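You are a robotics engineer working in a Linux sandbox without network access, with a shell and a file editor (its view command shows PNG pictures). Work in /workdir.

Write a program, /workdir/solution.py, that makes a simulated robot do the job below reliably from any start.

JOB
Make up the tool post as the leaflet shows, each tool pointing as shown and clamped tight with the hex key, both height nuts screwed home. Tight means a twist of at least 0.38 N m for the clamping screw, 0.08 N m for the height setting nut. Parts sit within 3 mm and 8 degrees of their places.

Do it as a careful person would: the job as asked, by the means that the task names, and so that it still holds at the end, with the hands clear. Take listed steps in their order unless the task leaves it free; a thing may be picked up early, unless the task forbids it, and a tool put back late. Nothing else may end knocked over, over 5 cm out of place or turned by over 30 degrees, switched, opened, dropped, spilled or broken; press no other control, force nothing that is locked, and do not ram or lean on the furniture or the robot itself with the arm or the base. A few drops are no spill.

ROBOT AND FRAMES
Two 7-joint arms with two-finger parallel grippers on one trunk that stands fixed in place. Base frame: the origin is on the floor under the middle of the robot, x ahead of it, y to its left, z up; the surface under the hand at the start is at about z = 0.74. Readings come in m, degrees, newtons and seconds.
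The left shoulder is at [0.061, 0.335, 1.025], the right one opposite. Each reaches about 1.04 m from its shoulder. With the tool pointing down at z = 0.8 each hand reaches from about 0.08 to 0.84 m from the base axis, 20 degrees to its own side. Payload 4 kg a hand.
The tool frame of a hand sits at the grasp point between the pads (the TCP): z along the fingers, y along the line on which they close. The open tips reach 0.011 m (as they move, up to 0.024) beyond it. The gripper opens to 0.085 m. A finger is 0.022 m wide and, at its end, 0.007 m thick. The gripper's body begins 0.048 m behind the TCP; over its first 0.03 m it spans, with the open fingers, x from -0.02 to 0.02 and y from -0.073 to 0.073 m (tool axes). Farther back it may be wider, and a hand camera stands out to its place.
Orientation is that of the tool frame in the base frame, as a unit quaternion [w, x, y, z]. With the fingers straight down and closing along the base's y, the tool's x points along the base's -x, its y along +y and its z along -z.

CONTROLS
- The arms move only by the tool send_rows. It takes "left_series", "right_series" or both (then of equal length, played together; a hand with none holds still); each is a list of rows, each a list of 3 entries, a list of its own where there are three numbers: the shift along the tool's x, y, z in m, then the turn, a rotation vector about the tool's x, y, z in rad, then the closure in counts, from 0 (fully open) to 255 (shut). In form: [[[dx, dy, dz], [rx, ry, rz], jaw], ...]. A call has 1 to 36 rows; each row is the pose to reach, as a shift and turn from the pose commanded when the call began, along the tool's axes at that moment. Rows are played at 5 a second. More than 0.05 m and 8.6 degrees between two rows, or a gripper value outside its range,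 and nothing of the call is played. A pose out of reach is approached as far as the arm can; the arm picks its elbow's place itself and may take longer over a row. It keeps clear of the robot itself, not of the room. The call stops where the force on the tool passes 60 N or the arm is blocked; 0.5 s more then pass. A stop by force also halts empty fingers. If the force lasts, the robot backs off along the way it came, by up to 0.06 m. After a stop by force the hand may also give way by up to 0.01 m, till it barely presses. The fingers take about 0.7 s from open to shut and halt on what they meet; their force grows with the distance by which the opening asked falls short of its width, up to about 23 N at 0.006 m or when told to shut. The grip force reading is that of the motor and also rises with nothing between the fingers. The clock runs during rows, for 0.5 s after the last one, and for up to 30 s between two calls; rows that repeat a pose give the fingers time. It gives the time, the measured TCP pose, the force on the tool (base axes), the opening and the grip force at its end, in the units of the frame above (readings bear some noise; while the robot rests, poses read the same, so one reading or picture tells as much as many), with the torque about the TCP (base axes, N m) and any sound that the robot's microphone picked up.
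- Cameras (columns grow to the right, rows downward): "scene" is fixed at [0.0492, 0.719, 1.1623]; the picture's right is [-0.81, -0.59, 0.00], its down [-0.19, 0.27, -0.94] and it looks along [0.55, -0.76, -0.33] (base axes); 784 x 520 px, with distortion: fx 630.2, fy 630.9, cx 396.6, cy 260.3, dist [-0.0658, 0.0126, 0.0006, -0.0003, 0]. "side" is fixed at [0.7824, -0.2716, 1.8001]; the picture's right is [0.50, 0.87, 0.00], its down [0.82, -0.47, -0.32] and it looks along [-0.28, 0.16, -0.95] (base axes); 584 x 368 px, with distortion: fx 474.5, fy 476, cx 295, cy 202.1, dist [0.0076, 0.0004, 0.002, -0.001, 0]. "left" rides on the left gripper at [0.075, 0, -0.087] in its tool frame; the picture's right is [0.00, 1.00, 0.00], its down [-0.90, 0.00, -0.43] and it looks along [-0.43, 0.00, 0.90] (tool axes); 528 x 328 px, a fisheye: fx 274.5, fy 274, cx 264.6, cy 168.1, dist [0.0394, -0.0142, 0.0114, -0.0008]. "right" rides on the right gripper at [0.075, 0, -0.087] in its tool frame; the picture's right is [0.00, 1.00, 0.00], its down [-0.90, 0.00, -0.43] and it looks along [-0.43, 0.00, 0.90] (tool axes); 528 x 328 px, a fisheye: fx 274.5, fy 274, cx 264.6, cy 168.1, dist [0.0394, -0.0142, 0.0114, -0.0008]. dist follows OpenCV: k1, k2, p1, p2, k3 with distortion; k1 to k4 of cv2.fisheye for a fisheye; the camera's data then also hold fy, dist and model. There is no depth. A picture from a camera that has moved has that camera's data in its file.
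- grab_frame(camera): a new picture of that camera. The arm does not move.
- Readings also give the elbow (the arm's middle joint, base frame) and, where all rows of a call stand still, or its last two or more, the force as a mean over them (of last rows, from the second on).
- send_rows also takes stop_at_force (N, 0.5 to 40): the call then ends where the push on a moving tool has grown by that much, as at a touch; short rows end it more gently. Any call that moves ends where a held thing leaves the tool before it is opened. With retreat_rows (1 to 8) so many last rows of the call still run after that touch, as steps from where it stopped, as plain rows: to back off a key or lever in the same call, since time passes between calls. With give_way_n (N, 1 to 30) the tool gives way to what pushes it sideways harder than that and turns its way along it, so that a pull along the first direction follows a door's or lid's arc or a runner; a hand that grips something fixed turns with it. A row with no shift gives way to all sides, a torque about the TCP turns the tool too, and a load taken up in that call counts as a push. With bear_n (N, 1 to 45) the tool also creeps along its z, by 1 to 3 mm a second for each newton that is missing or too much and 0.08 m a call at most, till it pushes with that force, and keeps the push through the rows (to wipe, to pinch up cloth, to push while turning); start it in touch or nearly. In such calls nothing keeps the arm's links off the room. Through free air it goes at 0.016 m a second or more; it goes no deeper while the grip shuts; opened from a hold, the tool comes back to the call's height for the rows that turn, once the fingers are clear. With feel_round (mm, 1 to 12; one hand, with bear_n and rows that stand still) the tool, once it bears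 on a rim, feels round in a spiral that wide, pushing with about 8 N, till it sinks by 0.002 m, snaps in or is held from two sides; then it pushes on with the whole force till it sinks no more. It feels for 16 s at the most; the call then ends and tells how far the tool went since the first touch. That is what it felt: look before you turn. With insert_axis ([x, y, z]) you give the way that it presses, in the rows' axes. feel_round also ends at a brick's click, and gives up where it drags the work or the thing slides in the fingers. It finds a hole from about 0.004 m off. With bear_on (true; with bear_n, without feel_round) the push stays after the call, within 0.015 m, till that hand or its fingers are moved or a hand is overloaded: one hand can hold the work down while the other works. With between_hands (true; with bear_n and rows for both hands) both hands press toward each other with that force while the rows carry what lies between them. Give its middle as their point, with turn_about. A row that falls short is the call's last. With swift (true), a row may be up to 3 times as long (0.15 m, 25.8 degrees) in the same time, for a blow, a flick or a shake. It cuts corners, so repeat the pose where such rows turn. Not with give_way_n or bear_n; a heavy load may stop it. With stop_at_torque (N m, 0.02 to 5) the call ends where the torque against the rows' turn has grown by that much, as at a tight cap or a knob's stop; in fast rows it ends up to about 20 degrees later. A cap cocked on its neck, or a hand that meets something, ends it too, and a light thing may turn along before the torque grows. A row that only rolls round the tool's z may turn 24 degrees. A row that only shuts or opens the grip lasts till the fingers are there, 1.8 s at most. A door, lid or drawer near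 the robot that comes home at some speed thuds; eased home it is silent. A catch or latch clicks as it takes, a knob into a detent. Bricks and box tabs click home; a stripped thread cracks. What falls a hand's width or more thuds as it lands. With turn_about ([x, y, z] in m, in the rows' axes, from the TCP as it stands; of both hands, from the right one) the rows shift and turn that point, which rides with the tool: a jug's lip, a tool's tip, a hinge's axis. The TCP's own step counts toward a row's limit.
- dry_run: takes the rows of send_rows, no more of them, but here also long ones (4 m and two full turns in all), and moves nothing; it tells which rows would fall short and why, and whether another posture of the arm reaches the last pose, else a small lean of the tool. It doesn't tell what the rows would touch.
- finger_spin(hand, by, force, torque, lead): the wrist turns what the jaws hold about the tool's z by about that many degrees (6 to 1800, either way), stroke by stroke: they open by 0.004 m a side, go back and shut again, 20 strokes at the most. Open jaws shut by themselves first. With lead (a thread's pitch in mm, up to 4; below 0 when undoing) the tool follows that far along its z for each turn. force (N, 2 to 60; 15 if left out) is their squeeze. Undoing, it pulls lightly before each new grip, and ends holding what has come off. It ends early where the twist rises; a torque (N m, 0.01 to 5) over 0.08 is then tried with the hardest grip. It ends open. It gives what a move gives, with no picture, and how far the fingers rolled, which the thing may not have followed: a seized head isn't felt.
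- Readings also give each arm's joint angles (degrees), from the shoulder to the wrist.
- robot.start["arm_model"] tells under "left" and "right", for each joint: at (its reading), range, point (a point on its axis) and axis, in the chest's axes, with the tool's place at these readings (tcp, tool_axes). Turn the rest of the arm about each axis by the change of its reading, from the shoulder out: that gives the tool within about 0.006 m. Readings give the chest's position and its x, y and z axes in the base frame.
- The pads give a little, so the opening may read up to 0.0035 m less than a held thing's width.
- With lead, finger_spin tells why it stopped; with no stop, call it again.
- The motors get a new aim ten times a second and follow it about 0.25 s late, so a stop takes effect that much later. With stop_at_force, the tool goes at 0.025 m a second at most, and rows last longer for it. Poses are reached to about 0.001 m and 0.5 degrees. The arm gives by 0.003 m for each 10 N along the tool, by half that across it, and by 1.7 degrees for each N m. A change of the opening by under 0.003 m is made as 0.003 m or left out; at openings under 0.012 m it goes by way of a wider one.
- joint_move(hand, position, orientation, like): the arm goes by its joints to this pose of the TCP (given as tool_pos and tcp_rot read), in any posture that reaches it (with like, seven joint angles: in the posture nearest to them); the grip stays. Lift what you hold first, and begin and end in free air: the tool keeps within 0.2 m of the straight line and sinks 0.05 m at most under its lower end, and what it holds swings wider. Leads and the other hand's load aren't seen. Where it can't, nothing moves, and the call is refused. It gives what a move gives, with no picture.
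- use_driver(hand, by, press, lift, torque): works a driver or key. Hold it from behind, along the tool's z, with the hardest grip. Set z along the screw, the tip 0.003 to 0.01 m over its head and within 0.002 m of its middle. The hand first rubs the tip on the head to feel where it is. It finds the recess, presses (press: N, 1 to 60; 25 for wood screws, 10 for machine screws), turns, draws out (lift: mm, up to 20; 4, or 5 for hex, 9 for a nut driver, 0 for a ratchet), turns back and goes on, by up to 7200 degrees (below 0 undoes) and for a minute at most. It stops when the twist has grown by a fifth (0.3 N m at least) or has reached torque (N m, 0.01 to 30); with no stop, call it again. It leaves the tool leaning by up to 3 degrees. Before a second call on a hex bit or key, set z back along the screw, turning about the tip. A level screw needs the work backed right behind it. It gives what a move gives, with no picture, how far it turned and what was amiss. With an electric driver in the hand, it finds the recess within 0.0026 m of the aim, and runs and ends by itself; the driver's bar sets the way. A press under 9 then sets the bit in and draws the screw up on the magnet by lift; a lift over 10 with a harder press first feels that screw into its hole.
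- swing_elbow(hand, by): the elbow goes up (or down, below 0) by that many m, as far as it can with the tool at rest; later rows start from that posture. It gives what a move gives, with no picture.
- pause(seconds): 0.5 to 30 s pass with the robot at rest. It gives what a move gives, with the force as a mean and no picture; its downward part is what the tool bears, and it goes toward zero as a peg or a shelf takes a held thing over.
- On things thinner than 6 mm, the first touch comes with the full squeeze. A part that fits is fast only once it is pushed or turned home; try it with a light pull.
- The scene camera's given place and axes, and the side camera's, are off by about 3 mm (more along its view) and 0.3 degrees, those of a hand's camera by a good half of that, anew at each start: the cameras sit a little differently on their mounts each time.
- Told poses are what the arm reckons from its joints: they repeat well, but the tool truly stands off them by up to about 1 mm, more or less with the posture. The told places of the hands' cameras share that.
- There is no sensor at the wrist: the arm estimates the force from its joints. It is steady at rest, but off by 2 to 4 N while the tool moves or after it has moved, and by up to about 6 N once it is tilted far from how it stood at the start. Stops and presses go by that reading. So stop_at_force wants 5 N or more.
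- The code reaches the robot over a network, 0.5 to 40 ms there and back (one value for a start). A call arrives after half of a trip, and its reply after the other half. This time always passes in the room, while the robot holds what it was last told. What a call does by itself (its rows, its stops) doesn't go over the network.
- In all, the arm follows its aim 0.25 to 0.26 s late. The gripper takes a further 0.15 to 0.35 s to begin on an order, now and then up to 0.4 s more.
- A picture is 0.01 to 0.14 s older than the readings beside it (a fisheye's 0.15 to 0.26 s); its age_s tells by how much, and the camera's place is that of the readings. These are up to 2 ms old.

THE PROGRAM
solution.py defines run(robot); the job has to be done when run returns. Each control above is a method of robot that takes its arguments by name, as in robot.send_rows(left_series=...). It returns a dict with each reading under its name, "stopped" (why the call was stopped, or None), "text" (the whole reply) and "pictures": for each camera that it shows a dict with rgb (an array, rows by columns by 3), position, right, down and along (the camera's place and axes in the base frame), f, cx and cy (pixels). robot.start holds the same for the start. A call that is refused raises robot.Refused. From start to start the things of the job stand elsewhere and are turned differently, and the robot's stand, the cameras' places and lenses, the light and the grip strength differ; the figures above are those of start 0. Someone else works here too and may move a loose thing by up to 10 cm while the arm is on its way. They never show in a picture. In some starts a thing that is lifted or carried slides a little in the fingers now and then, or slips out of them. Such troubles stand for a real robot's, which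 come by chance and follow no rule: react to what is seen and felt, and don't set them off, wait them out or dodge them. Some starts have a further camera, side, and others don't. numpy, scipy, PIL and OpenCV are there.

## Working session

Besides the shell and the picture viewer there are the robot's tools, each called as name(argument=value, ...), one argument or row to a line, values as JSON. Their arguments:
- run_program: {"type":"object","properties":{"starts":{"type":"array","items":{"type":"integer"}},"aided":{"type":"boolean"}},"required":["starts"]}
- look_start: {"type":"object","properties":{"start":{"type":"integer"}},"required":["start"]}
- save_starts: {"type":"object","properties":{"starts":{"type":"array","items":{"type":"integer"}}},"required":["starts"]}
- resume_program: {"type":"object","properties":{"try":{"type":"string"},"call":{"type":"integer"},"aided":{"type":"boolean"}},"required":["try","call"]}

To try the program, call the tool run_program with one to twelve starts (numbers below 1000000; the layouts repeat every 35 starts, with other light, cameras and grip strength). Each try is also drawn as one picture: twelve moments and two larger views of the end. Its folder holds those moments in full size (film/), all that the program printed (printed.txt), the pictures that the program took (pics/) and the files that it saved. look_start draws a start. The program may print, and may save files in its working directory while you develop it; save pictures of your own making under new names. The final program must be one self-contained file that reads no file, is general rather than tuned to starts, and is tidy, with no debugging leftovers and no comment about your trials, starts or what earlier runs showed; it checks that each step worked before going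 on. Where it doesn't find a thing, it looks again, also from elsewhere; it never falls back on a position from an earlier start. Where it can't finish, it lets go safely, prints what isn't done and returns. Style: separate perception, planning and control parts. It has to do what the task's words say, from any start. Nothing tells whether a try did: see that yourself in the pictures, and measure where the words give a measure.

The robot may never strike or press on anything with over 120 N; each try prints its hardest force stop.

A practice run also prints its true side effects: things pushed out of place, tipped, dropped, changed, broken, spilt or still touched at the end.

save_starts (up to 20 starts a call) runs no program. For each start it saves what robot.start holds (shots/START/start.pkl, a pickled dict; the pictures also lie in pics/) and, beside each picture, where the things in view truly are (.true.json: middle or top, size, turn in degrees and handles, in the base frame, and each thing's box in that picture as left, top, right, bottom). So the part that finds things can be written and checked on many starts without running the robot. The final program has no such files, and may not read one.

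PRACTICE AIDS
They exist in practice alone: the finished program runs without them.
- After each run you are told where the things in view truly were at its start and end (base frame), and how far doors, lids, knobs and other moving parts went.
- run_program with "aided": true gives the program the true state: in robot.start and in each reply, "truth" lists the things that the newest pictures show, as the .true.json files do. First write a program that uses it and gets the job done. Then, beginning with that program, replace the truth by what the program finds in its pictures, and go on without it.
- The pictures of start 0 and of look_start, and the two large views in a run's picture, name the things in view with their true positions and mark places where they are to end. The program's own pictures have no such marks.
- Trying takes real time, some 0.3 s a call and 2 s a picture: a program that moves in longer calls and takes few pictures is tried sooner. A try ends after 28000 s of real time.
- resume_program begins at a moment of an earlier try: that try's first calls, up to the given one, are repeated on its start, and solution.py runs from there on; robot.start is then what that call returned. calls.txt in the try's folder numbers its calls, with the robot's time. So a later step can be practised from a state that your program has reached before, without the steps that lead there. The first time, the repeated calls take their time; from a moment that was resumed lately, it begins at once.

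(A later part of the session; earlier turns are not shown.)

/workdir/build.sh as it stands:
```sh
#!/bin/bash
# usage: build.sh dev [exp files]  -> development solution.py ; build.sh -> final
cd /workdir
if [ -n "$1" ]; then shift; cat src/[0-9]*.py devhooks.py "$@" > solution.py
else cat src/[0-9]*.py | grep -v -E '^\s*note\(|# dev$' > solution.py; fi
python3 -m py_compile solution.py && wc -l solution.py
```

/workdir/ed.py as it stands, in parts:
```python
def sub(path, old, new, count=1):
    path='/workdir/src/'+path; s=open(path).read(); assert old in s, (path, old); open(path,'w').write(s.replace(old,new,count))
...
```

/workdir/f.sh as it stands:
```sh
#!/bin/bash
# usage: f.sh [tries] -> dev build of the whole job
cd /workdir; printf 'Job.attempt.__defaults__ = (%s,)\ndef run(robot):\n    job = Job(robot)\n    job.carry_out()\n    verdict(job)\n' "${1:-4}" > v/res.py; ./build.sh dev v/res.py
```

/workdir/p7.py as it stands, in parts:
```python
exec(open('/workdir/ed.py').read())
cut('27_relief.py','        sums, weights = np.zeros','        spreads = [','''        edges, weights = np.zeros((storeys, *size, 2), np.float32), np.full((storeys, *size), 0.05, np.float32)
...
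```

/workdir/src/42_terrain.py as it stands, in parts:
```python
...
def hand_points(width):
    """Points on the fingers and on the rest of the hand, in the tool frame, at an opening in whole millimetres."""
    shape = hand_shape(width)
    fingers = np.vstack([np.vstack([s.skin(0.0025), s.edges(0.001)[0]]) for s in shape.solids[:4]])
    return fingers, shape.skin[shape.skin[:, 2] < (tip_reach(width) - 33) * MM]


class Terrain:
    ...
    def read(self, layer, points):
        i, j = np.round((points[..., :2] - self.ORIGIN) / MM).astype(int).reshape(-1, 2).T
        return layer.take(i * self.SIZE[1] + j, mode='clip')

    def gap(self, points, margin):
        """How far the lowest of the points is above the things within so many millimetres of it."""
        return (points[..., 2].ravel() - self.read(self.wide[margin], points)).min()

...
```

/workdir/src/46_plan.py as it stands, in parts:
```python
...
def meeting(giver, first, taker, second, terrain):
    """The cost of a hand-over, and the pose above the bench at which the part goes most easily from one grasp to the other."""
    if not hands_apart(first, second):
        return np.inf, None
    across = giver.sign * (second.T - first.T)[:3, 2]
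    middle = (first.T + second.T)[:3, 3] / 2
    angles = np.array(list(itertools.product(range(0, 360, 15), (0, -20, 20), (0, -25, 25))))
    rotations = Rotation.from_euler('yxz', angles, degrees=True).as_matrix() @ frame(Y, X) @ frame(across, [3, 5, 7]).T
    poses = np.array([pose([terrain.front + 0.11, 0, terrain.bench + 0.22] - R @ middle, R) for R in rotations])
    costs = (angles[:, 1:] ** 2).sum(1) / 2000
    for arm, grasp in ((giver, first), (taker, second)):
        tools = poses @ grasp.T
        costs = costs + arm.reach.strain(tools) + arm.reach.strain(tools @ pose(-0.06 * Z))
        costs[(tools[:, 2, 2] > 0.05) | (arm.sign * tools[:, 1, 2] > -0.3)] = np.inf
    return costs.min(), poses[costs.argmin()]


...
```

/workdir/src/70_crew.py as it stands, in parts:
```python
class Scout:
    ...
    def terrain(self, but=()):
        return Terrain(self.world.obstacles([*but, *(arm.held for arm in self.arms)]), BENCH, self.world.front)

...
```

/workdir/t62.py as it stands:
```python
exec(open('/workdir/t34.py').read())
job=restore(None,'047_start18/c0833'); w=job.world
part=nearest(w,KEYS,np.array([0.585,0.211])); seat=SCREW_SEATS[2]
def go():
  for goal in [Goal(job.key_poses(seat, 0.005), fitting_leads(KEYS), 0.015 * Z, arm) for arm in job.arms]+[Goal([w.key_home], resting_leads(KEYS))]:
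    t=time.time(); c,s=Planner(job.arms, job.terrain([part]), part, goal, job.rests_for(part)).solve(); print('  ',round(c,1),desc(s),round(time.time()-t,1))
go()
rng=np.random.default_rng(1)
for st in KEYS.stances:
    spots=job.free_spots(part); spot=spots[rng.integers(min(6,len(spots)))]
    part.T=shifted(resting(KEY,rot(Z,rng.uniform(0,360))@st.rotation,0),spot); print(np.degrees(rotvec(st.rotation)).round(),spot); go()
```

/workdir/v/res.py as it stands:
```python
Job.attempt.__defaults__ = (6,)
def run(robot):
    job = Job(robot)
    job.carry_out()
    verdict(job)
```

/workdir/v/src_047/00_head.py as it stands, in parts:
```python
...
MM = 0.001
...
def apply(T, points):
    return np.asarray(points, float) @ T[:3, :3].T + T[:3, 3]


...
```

```bash
cd /workdir && python3 - <<'EOF'
exec(open('/workdir/ed.py').read())
sub('46_plan.py','''    return costs.min(), poses[costs.argmin()]
''','''    hands = np.vstack([apply(grasp.T, hand_points(round(grasp.width / MM) + 14)[1]) for grasp in (first, second)])
    return next(((costs[k], poses[k]) for k in np.argsort(costs)[:40] if terrain.gap(apply(poses[k], hands), 12) > 0.025),
                (np.inf, None))
''')
EOF
./f.sh 7; python3 t62.py | head -8;  python3 t61.py | grep tool; cp -r src v/src_048
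```

```text
3025 solution.py
   inf  0.4
   12.3 pick l g10 tilt9 | pass r g0 tilt36 @[ 0.61 -0.    0.93] | place r g0 tilt0 0.3
   17.6 pick l g10 tilt9 | pass r g0 tilt36 @[ 0.61 -0.    0.93] | pass l g38 tilt46 @[ 0.49 -0.    0.96] | place l g38 tilt0 0.2
[90.  0.  0.] [ 0.52 -0.07  0.74]
   inf  0.1
   8.2 pick l g44 tilt0 | pass r g0 tilt46 @[ 0.49 -0.    0.96] | place r g0 tilt0 0.2
   1.5 pick r g43 tilt0 | place r g43 tilt0 0.1
[-90.   0.   0.] [ 0.61 -0.38  0.74]
tool [0. 0. 0.] False ['1.9/2', '1.1/2', '1.6/2', '3.3/2']
tool [0. 7. 0.] True ['6.7/4', '1.4/2', '6.7/4', '0.9/2']
tool [ 0. -7.  0.] True ['2.0/2', '1.5/2', '6.8/4', '14.9/4']
tool [ 0. 15.  0.] True ['6.7/4', '14.9/4', '20.0/6', '3.1/2']
tool [90.  0.  0.] False ['8.2/3', '8.2/3', '8.4/3', '8.1/3']
tool [180.   0.   0.] False ['8.8/3', '8.0/3', '13.4/5', '7.6/3']
tool [-90.   0.   0.] False ['13.7/5', '8.0/3', '8.8/3', '8.0/3']
```

```bash
cd /workdir; ./f.sh 7; wc -l solution.py; python3 -m py_compile solution.py && echo ok
```

```text
3025 solution.py
3025 solution.py
ok
```

run_program(
  starts=[9,13,18,19,20,1,2,4,5,0,10,11],
  aided=true,
)

```text
start 9: the simulator could not run this start; take another

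start 13: the program ran to its end; ended at 4365 s after 1297 calls; force stops 0; side effects: none; picture: runs/048_start13/film.png
truly, at the start (base frame, m): locking plunger middle [0.56, 0.12, 0.748], turned 106.0 degrees; cam spindle middle [0.471, -0.207, 0.762], turned 35.0 degrees; spare tool holder middle [0.508, -0.348, 0.757], turned -86.0 degrees; spare turning tool middle [0.659, -0.276, 0.755], turned 87.0 degrees; locking plunger middle [0.652, 0.3, 0.757], turned 82.0 degrees; cam spindle middle [0.628, 0.226, 0.771], turned 81.0 degrees; spare tool holder middle [0.444, 0.253, 0.768], turned 85.0 degrees; spare turning tool middle [0.567, 0.42, 0.746], turned -1.0 degrees; clamping screw middle [0.598, -0.163, 0.754], turned 42.0 degrees; clamping screw middle [0.61, -0.228, 0.754], turned -170.0 degrees; height setting nut middle [0.426, -0.2, 0.755], turned -164.0 degrees; clamping screw middle [0.58, 0.28, 0.765], turned -90.0 degrees; clamping screw middle [0.609, 0.338, 0.754], turned -98.0 degrees; height setting nut middle [0.455, 0.176, 0.752], turned 109.0 degrees; large hex key middle [0.486, 0.015, 0.759], turned -79.0 degrees; second holder board middle [0.605, 0.275, 0.759], turned -90.0 degrees
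truly, at the end (base frame, m): locking plunger middle [0.655, -0.011, 0.793], turned -90.0 degrees; cam spindle middle [0.655, 0.009, 0.81], turned -90.0 degrees; spare tool holder middle [0.654, -0.029, 0.798], turned -90.0 degrees; spare turning tool middle [0.646, -0.036, 0.786], turned -90.0 degrees; locking plunger middle [0.655, 0.071, 0.793], turned 90.0 degrees; cam spindle middle [0.654, 0.051, 0.81], turned 150.0 degrees; spare tool holder middle [0.655, 0.091, 0.798], turned 89.0 degrees; spare turning tool middle [0.663, 0.099, 0.786], turned 91.0 degrees; clamping screw middle [0.628, -0.038, 0.806], turned -106.0 degrees; clamping screw middle [0.68, -0.038, 0.806], turned -75.0 degrees; height setting nut middle [0.654, -0.025, 0.832], turned -45.0 degrees; clamping screw middle [0.681, 0.099, 0.806], turned -133.0 degrees; clamping screw middle [0.629, 0.099, 0.806], turned 75.0 degrees; height setting nut middle [0.655, 0.087, 0.832], turned -61.0 degrees; yellow duster middle [0.568, -0.695, 0.759], its own corners [[0.671, -0.775, 0.756], [0.604, -0.677, 0.743], [0.565, -0.539, 0.741], [0.485, -0.784, 0.741]], 35% lying open; second holder board middle [0.605, 0.275, 0.759], turned -90.0 degrees
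511 fit the far right screw: the fingers did not get hold of the screw
673 fit the near right screw: the screw did not run down its thread
712 fit the near right screw: the screw did not run down its thread
755 fit the near right screw: the screw did not run down its thread
1284 The tool post is made up.
1297 VERDICT fine wall 4433

start 18: the simulator could not run this start; take another

start 19: the program ran to its end; ended at 3499 s after 1498 calls; force stops 0; side effects: none; picture: runs/048_start19/film.png
truly, at the start (base frame, m): locking plunger middle [0.539, -0.022, 0.748], turned -7.0 degrees; cam spindle middle [0.65, -0.055, 0.762], turned 68.0 degrees; spare tool holder middle [0.809, -0.058, 0.775], turned 52.0 degrees; spare turning tool middle [0.571, -0.201, 0.753], turned 94.0 degrees; locking plunger middle [0.751, 0.199, 0.748], turned -105.0 degrees; cam spindle middle [0.734, 0.304, 0.771], turned -41.0 degrees; spare tool holder middle [0.566, 0.184, 0.768], turned -84.0 degrees; spare turning tool middle [0.577, 0.304, 0.746], turned 2.0 degrees; clamping screw middle [0.684, -0.16, 0.765], turned -92.0 degrees; clamping screw middle [0.694, -0.244, 0.751], turned -55.0 degrees; height setting nut middle [0.548, -0.125, 0.755], turned 0.0 degrees; clamping screw middle [0.68, 0.33, 0.765], turned -90.0 degrees; clamping screw middle [0.716, 0.388, 0.754], turned -15.0 degrees; height setting nut middle [0.777, 0.245, 0.764], turned 93.0 degrees; large hex key middle [0.58, 0.08, 0.759], turned -90.0 degrees; hex key rest middle [0.58, 0.08, 0.748], turned -90.0 degrees
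truly, at the end (base frame, m): locking plunger middle [0.754, 0.042, 0.793], turned -90.0 degrees; cam spindle middle [0.754, 0.061, 0.81], turned -151.0 degrees; spare tool holder middle [0.754, 0.022, 0.798], turned -90.0 degrees; spare turning tool middle [0.745, 0.016, 0.786], turned -90.0 degrees; locking plunger middle [0.755, 0.122, 0.793], turned 90.0 degrees; cam spindle middle [0.755, 0.103, 0.81], turned -29.0 degrees; spare tool holder middle [0.755, 0.142, 0.798], turned 90.0 degrees; spare turning tool middle [0.763, 0.15, 0.786], turned 89.0 degrees; clamping screw middle [0.78, 0.014, 0.806], turned -107.0 degrees; clamping screw middle [0.728, 0.014, 0.806], turned -163.0 degrees; height setting nut middle [0.548, -0.125, 0.755], turned 0.0 degrees; clamping screw middle [0.729, 0.15, 0.806], turned -168.0 degrees; clamping screw middle [0.781, 0.15, 0.806], turned 73.0 degrees; height setting nut middle [0.777, 0.245, 0.764], turned 93.0 degrees; yellow duster middle [0.668, -0.645, 0.759], its own corners [[0.772, -0.724, 0.756], [0.705, -0.627, 0.743], [0.665, -0.488, 0.741], [0.585, -0.733, 0.741]], 35% lying open
326 fit the right holder: a holder is not where it should be
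358 fit the right holder: a holder is not where it should be
395 fit the right holder: the hand met something on its way
397 fit the right holder: the hand met something on its way
500 fit the left tool: a tool is not where it should be
693 fit the far right screw: a screw is not where it should be
790 fit the near right screw: a screw is not where it should be
1116 tighten the near right screw: a key is not where it should be
1152 tighten the near right screw: the fingers did not get hold of the key
1169 tighten the near right screw: the fingers did not get hold of the key
1178 tighten the near right screw: a key is not where it should be
1256 tighten the near right screw: a key is not where it should be
1428 tighten the near right screw: no key is to be seen
1444 tighten the near right screw: the fingers did not get hold of the key
1485 Not done: tighten the near right screw, put the key back, fit the left nut, fit the right nut, check the left spindle, check the right spindle, put th
1498 VERDICT ['left nut [ 21.2 107.1 -68. ] turn 0 tilt 0', 'right nut [ 21.2 219.1 -68. ] turn 0 tilt 0'] wall 3703

start 20: the program ran to its end; ended at 1083 s after 594 calls; force stops 0; side effects: none; picture: runs/048_start20/film.png
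truly, at the start (base frame, m): locking plunger middle [0.452, -0.248, 0.748], turned 70.0 degrees; cam spindle middle [0.643, -0.274, 0.771], turned -33.0 degrees; spare tool holder middle [0.727, -0.459, 0.775], turned -174.0 degrees; spare turning tool middle [0.645, -0.445, 0.755], turned -157.0 degrees; locking plunger middle [0.755, -0.008, 0.748], turned 63.0 degrees; cam spindle middle [0.628, 0.085, 0.771], turned -154.0 degrees; spare tool holder middle [0.715, 0.282, 0.768], turned -69.0 degrees; spare turning tool middle [0.483, 0.221, 0.746], turned 53.0 degrees; clamping screw middle [0.604, -0.356, 0.765], turned -94.0 degrees; clamping screw middle [0.585, -0.432, 0.754], turned -146.0 degrees; height setting nut middle [0.513, -0.522, 0.755], turned -110.0 degrees; clamping screw middle [0.592, 0.105, 0.754], turned -64.0 degrees; clamping screw middle [0.585, 0.21, 0.745], turned -113.0 degrees; height setting nut middle [0.666, 0.172, 0.764], turned 65.0 degrees; large hex key middle [0.492, -0.129, 0.759], turned -121.0 degrees; hex key rest middle [0.492, -0.129, 0.748], turned -121.0 degrees
truly, at the end (base frame, m): locking plunger middle [0.655, -0.161, 0.793], turned 90.0 degrees; cam spindle middle [0.655, -0.141, 0.81], turned -151.0 degrees; spare tool holder middle [0.655, -0.179, 0.798], turned -90.0 degrees; spare turning tool middle [0.645, -0.445, 0.755], turned -157.0 degrees; locking plunger middle [0.655, -0.079, 0.793], turned 90.0 degrees; cam spindle middle [0.655, -0.098, 0.81], turned -150.0 degrees; spare tool holder middle [0.655, -0.06, 0.798], turned 90.0 degrees; spare turning tool middle [0.512, 0.34, 0.746], turned -125.0 degrees; clamping screw middle [0.604, -0.356, 0.765], turned -94.0 degrees; clamping screw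 middle [0.585, -0.432, 0.754], turned -148.0 degrees; height setting nut middle [0.513, -0.522, 0.755], turned -110.0 degrees; clamping screw middle [0.592, 0.105, 0.754], turned -64.0 degrees; clamping screw middle [0.585, 0.21, 0.745], turned -113.0 degrees; height setting nut middle [0.666, 0.172, 0.764], turned 65.0 degrees; first holder board middle [0.629, -0.353, 0.759], turned -94.0 degrees
323 fit the left tool: a tool is not where it should be
365 fit the left tool: a tool is not where it should be
407 fit the left tool: a tool is not where it should be
449 fit the left tool: a tool is not where it should be
491 fit the left tool: a tool is not where it should be
533 fit the left tool: a tool is not where it should be
575 fit the left tool: a tool is not where it should be
581 Not done: fit the left tool, fit the right tool, fit the near left screw, fit the far left screw, fit the far right screw, fit the near right screw, t
594 VERDICT ['left tool [ -8.  -67.3  -4.5] turn 179 tilt 0', 'right tool [ 8.  67.2 -4.5] turn 0 tilt 0', 'near left screw [-35.9 156.8 -51.9] turn 0 tilt 81', ' wall 1704

start 1: the program ran to its end; ended at 2885 s after 1136 calls; force stops 0; side effects: none; picture: runs/048_start1/film.png
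truly, at the start (base frame, m): locking plunger middle [0.533, 0.098, 0.748], turned -109.0 degrees; cam spindle middle [0.704, -0.15, 0.762], turned 166.0 degrees; spare tool holder middle [0.649, -0.422, 0.768], turned 157.0 degrees; spare turning tool middle [0.749, -0.304, 0.746], turned -23.0 degrees; locking plunger middle [0.708, 0.161, 0.757], turned -17.0 degrees; cam spindle middle [0.635, 0.176, 0.771], turned 159.0 degrees; spare tool holder middle [0.438, 0.134, 0.768], turned -16.0 degrees; spare turning tool middle [0.492, 0.28, 0.755], turned -91.0 degrees; clamping screw middle [0.626, -0.216, 0.754], turned 159.0 degrees; clamping screw middle [0.612, -0.287, 0.754], turned -121.0 degrees; height setting nut middle [0.449, -0.239, 0.755], turned 147.0 degrees; clamping screw middle [0.599, 0.203, 0.754], turned -29.0 degrees; clamping screw middle [0.615, 0.277, 0.754], turned -40.0 degrees; height setting nut middle [0.692, 0.344, 0.752], turned -170.0 degrees; large hex key middle [0.462, -0.041, 0.759], turned -111.0 degrees; hex key rest middle [0.462, -0.041, 0.748], turned -111.0 degrees
truly, at the end (base frame, m): locking plunger middle [0.655, -0.061, 0.793], turned -90.0 degrees; cam spindle middle [0.655, -0.041, 0.81], turned 151.0 degrees; spare tool holder middle [0.655, -0.08, 0.798], turned -91.0 degrees; spare turning tool middle [0.647, -0.087, 0.786], turned -91.0 degrees; locking plunger middle [0.655, 0.021, 0.793], turned -90.0 degrees; cam spindle middle [0.655, 0.001, 0.81], turned -150.0 degrees; spare tool holder middle [0.655, 0.041, 0.798], turned 91.0 degrees; spare turning tool middle [0.662, 0.048, 0.786], turned 90.0 degrees; clamping screw middle [0.629, -0.088, 0.806], turned -66.0 degrees; clamping screw middle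 [0.681, -0.089, 0.806], turned -104.0 degrees; height setting nut middle [0.449, -0.239, 0.755], turned 147.0 degrees; clamping screw middle [0.681, 0.05, 0.806], turned 118.0 degrees; clamping screw middle [0.629, 0.049, 0.806], turned 107.0 degrees; height setting nut middle [0.692, 0.344, 0.752], turned -170.0 degrees; yellow duster middle [0.568, -0.745, 0.759], its own corners [[0.671, -0.825, 0.756], [0.604, -0.727, 0.743], [0.565, -0.589, 0.741], [0.485, -0.834, 0.741]], 35% lying open; first holder board middle [0.605, -0.265, 0.759], turned -90.0 degrees
219 fit the left holder: a holder is not where it should be
759 tighten the far right screw: a key is not where it should be
917 tighten the near right screw: a key is not where it should be
955 tighten the near right screw: a key is not where it should be
989 tighten the near right screw: a key is not where it should be
1024 tighten the near right screw: a key is not where it should be
1063 tighten the near right screw: the fingers did not get hold of the key
1081 tighten the near right screw: a key is not where it should be
1117 tighten the near right screw: the fingers did not get hold of the key
1123 Not done: tighten the near right screw, put the key back, fit the left nut, fit the right nut, check the left spindle, check the right spindle, put th
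1136 VERDICT ['left nut [ 37.3 308.  -79.9] turn 0 tilt 98', 'right nut [-206.2 -162.8  -77.2] turn 0 tilt 0'] wall 3192

start 2: the program ran to its end; ended at 3110 s after 1008 calls; force stops 0; side effects: none; picture: runs/048_start2/film.png
truly, at the start (base frame, m): locking plunger middle [0.528, -0.249, 0.757], turned 73.0 degrees; cam spindle middle [0.676, -0.327, 0.75], turned -90.0 degrees; spare tool holder middle [0.496, -0.087, 0.768], turned 83.0 degrees; spare turning tool middle [0.467, -0.183, 0.746], turned -13.0 degrees; locking plunger middle [0.54, 0.389, 0.748], turned 61.0 degrees; cam spindle middle [0.578, 0.232, 0.773], turned 5.0 degrees; spare tool holder middle [0.653, 0.199, 0.777], turned 50.0 degrees; spare turning tool middle [0.462, 0.17, 0.746], turned -121.0 degrees; clamping screw middle [0.58, -0.22, 0.765], turned -90.0 degrees; clamping screw middle [0.599, -0.284, 0.754], turned 21.0 degrees; height setting nut middle [0.534, 0.073, 0.755], turned -27.0 degrees; clamping screw middle [0.634, 0.299, 0.754], turned 13.0 degrees; clamping screw middle [0.583, 0.369, 0.745], turned 66.0 degrees; height setting nut middle [0.484, 0.413, 0.755], turned -77.0 degrees; second holder board middle [0.602, 0.261, 0.759], turned -97.0 degrees; large hex key middle [0.459, 0.053, 0.759], turned -87.0 degrees
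truly, at the end (base frame, m): locking plunger middle [0.655, -0.01, 0.793], turned -91.0 degrees; cam spindle middle [0.655, 0.01, 0.81], turned 89.0 degrees; spare tool holder middle [0.655, -0.029, 0.798], turned -91.0 degrees; spare turning tool middle [0.645, -0.036, 0.786], turned -91.0 degrees; locking plunger middle [0.655, 0.072, 0.793], turned 90.0 degrees; cam spindle middle [0.655, 0.052, 0.81], turned 90.0 degrees; spare tool holder middle [0.655, 0.091, 0.798], turned 89.0 degrees; spare turning tool middle [0.664, 0.098, 0.786], turned 89.0 degrees; clamping screw middle [0.628, -0.038, 0.806], turned -169.0 degrees; clamping screw middle [0.68, -0.038, 0.806], turned -105.0 degrees; height setting nut middle [0.655, -0.026, 0.832], turned 55.0 degrees; clamping screw middle [0.63, 0.1, 0.806], turned 102.0 degrees; clamping screw middle [0.682, 0.099, 0.806], turned -73.0 degrees; height setting nut middle [0.655, 0.087, 0.832], turned 27.0 degrees; yellow duster middle [0.568, -0.695, 0.759], its own corners [[0.672, -0.774, 0.756], [0.605, -0.677, 0.743], [0.565, -0.538, 0.741], [0.485, -0.783, 0.741]], 35% lying open; second holder board middle [0.602, 0.261, 0.759], turned -97.0 degrees
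995 The tool post is made up.
1008 VERDICT fine wall 3343

start 4: the program ran to its end; ended at 3356 s after 1193 calls; force stops 0; side effects: none; picture: runs/048_start4/film.png
truly, at the start (base frame, m): locking plunger middle [0.731, -0.096, 0.748], turned 47.0 degrees; cam spindle middle [0.506, -0.288, 0.771], turned -154.0 degrees; spare tool holder middle [0.446, -0.17, 0.768], turned -137.0 degrees; spare turning tool middle [0.603, -0.337, 0.751], turned 90.0 degrees; locking plunger middle [0.556, 0.08, 0.748], turned -142.0 degrees; cam spindle middle [0.58, 0.225, 0.773], turned -90.0 degrees; spare tool holder middle [0.482, 0.345, 0.776], turned 49.0 degrees; spare turning tool middle [0.738, 0.333, 0.746], turned -159.0 degrees; clamping screw middle [0.616, -0.243, 0.754], turned -179.0 degrees; clamping screw middle [0.574, -0.257, 0.754], turned -37.0 degrees; height setting nut middle [0.583, -0.09, 0.755], turned -130.0 degrees; clamping screw middle [0.58, 0.28, 0.765], turned -90.0 degrees; clamping screw middle [0.611, 0.297, 0.754], turned 83.0 degrees; height setting nut middle [0.696, 0.153, 0.755], turned 129.0 degrees; second holder board middle [0.605, 0.275, 0.759], turned -90.0 degrees; large hex key middle [0.47, 0.073, 0.759], turned -82.0 degrees
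truly, at the end (base frame, m): locking plunger middle [0.654, -0.011, 0.793], turned 90.0 degrees; cam spindle middle [0.654, 0.01, 0.81], turned 90.0 degrees; spare tool holder middle [0.654, -0.029, 0.798], turned -90.0 degrees; spare turning tool middle [0.646, -0.036, 0.786], turned -89.0 degrees; locking plunger middle [0.654, 0.071, 0.793], turned 90.0 degrees; cam spindle middle [0.655, 0.051, 0.81], turned -90.0 degrees; spare tool holder middle [0.655, 0.091, 0.798], turned 89.0 degrees; spare turning tool middle [0.662, 0.098, 0.786], turned 90.0 degrees; clamping screw middle [0.68, -0.038, 0.806], turned -68.0 degrees; clamping screw middle [0.628, -0.038, 0.806], turned -101.0 degrees; height setting nut middle [0.654, -0.025, 0.832], turned -14.0 degrees; clamping screw middle [0.681, 0.099, 0.806], turned -104.0 degrees; clamping screw middle [0.629, 0.1, 0.806], turned 107.0 degrees; height setting nut middle [0.655, 0.087, 0.832], turned -138.0 degrees; yellow duster middle [0.568, -0.695, 0.759], its own corners [[0.672, -0.774, 0.756], [0.605, -0.677, 0.743], [0.565, -0.538, 0.741], [0.485, -0.783, 0.741]], 35% lying open; second holder board middle [0.604, 0.275, 0.759], turned -90.0 degrees
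287 fit the left tool: a tool is not where it should be
567 fit the far right screw: a screw is not where it should be
821 tighten the far left screw: the key did not get into the screw
1180 The tool post is made up.
1193 VERDICT fine wall 3659

start 5: the simulator could not run this start; take another

start 0: the program ran to its end; ended at 3511 s after 1126 calls; force stops 0; side effects: none; picture: runs/048_start0/film.png
truly, at the start (base frame, m): locking plunger middle [0.632, -0.467, 0.748], turned -72.0 degrees; cam spindle middle [0.452, -0.312, 0.762], turned 132.0 degrees; spare tool holder middle [0.464, -0.202, 0.773], turned 150.0 degrees; spare turning tool middle [0.689, -0.305, 0.755], turned 101.0 degrees; locking plunger middle [0.728, 0.095, 0.748], turned -130.0 degrees; cam spindle middle [0.58, 0.175, 0.773], turned -90.0 degrees; spare tool holder middle [0.521, 0.354, 0.768], turned 85.0 degrees; spare turning tool middle [0.676, 0.309, 0.755], turned 155.0 degrees; clamping screw middle [0.582, -0.258, 0.765], turned -89.0 degrees; clamping screw middle [0.595, -0.309, 0.754], turned 133.0 degrees; height setting nut middle [0.485, -0.386, 0.755], turned 1.0 degrees; clamping screw middle [0.58, 0.23, 0.765], turned -90.0 degrees; clamping screw middle [0.612, 0.281, 0.754], turned -158.0 degrees; height setting nut middle [0.645, 0.1, 0.755], turned 53.0 degrees; large hex key middle [0.482, -0.057, 0.759], turned -95.0 degrees; second holder board middle [0.605, 0.225, 0.759], turned -90.0 degrees
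truly, at the end (base frame, m): locking plunger middle [0.655, -0.061, 0.793], turned 90.0 degrees; cam spindle middle [0.655, -0.041, 0.81], turned -30.0 degrees; spare tool holder middle [0.654, -0.08, 0.798], turned -91.0 degrees; spare turning tool middle [0.645, -0.087, 0.786], turned -92.0 degrees; locking plunger middle [0.655, 0.021, 0.793], turned 90.0 degrees; cam spindle middle [0.655, 0.002, 0.81], turned 90.0 degrees; spare tool holder middle [0.655, 0.041, 0.798], turned 89.0 degrees; spare turning tool middle [0.663, 0.048, 0.786], turned 90.0 degrees; clamping screw middle [0.628, -0.088, 0.806], turned 109.0 degrees; clamping screw middle [0.68, -0.089, 0.806], turned -76.0 degrees; height setting nut middle [0.654, -0.076, 0.832], turned -153.0 degrees; clamping screw middle [0.681, 0.049, 0.806], turned -76.0 degrees; clamping screw middle [0.629, 0.05, 0.806], turned 109.0 degrees; height setting nut middle [0.655, 0.037, 0.832], turned -100.0 degrees; yellow duster middle [0.568, -0.745, 0.759], its own corners [[0.672, -0.824, 0.756], [0.605, -0.727, 0.743], [0.565, -0.588, 0.741], [0.485, -0.833, 0.741]], 35% lying open; first holder board middle [0.606, -0.253, 0.759], turned -89.0 degrees
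204 fit the right spindle: a spindle is not where it should be
271 fit the left holder: a holder is not where it should be
1113 The tool post is made up.
1126 VERDICT ['right tool [-2.2  0.2  0.4] turn 2 tilt 0'] wall 3673

start 10: the program ran to its end; ended at 3531 s after 1264 calls; force stops 0; side effects: none; picture: runs/048_start10/film.png
truly, at the start (base frame, m): locking plunger middle [0.687, 0.152, 0.748], turned -160.0 degrees; cam spindle middle [0.527, -0.182, 0.762], turned -44.0 degrees; spare tool holder middle [0.687, -0.404, 0.768], turned 109.0 degrees; spare turning tool middle [0.606, -0.096, 0.746], turned 71.0 degrees; locking plunger middle [0.887, 0.347, 0.748], turned -8.0 degrees; cam spindle middle [0.639, 0.242, 0.773], turned 75.0 degrees; spare tool holder middle [0.775, 0.436, 0.768], turned 167.0 degrees; spare turning tool middle [0.488, 0.17, 0.746], turned -20.0 degrees; clamping screw middle [0.63, -0.22, 0.765], turned -90.0 degrees; clamping screw middle [0.63, -0.27, 0.765], turned -90.0 degrees; height setting nut middle [0.482, -0.094, 0.755], turned 94.0 degrees; clamping screw middle [0.63, 0.28, 0.765], turned -90.0 degrees; clamping screw middle [0.63, 0.33, 0.765], turned -90.0 degrees; height setting nut middle [0.526, 0.363, 0.755], turned 25.0 degrees; large hex key middle [0.53, 0.023, 0.759], turned -64.0 degrees; hex key rest middle [0.53, 0.023, 0.748], turned -64.0 degrees
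truly, at the end (base frame, m): locking plunger middle [0.699, 0.073, 0.793], turned -90.0 degrees; cam spindle middle [0.699, 0.012, 0.81], turned -30.0 degrees; spare tool holder middle [0.7, -0.028, 0.798], turned -90.0 degrees; spare turning tool middle [0.692, -0.035, 0.786], turned -89.0 degrees; locking plunger middle [0.7, -0.008, 0.793], turned 90.0 degrees; cam spindle middle [0.699, 0.054, 0.81], turned -29.0 degrees; spare tool holder middle [0.699, 0.093, 0.798], turned 90.0 degrees; spare turning tool middle [0.707, 0.099, 0.786], turned 90.0 degrees; clamping screw middle [0.726, -0.036, 0.806], turned -130.0 degrees; clamping screw middle [0.674, -0.036, 0.806], turned -142.0 degrees; height setting nut middle [0.7, -0.024, 0.832], turned -164.0 degrees; clamping screw middle [0.673, 0.101, 0.806], turned 159.0 degrees; clamping screw middle [0.725, 0.101, 0.806], turned -67.0 degrees; height setting nut middle [0.699, 0.089, 0.832], turned 107.0 degrees; yellow duster middle [0.618, -0.695, 0.759], its own corners [[0.721, -0.775, 0.756], [0.654, -0.677, 0.743], [0.615, -0.539, 0.741], [0.535, -0.784, 0.741]], 35% lying open
145 fit the right plunger: the fingers did not get hold of the plunger
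189 fit the right plunger: a plunger is not where it should be
225 fit the right plunger: a plunger is not where it should be
299 fit the left spindle: a spindle is not where it should be
355 fit the left spindle: the fingers did not get hold of the spindle
371 fit the left spindle: the fingers did not get hold of the spindle
387 fit the left spindle: a spindle is not where it should be
421 fit the left spindle: the fingers did not get hold of the spindle
1251 The tool post is made up.
1264 VERDICT fine wall 3694

start 11: the simulator could not run this start; take another
```

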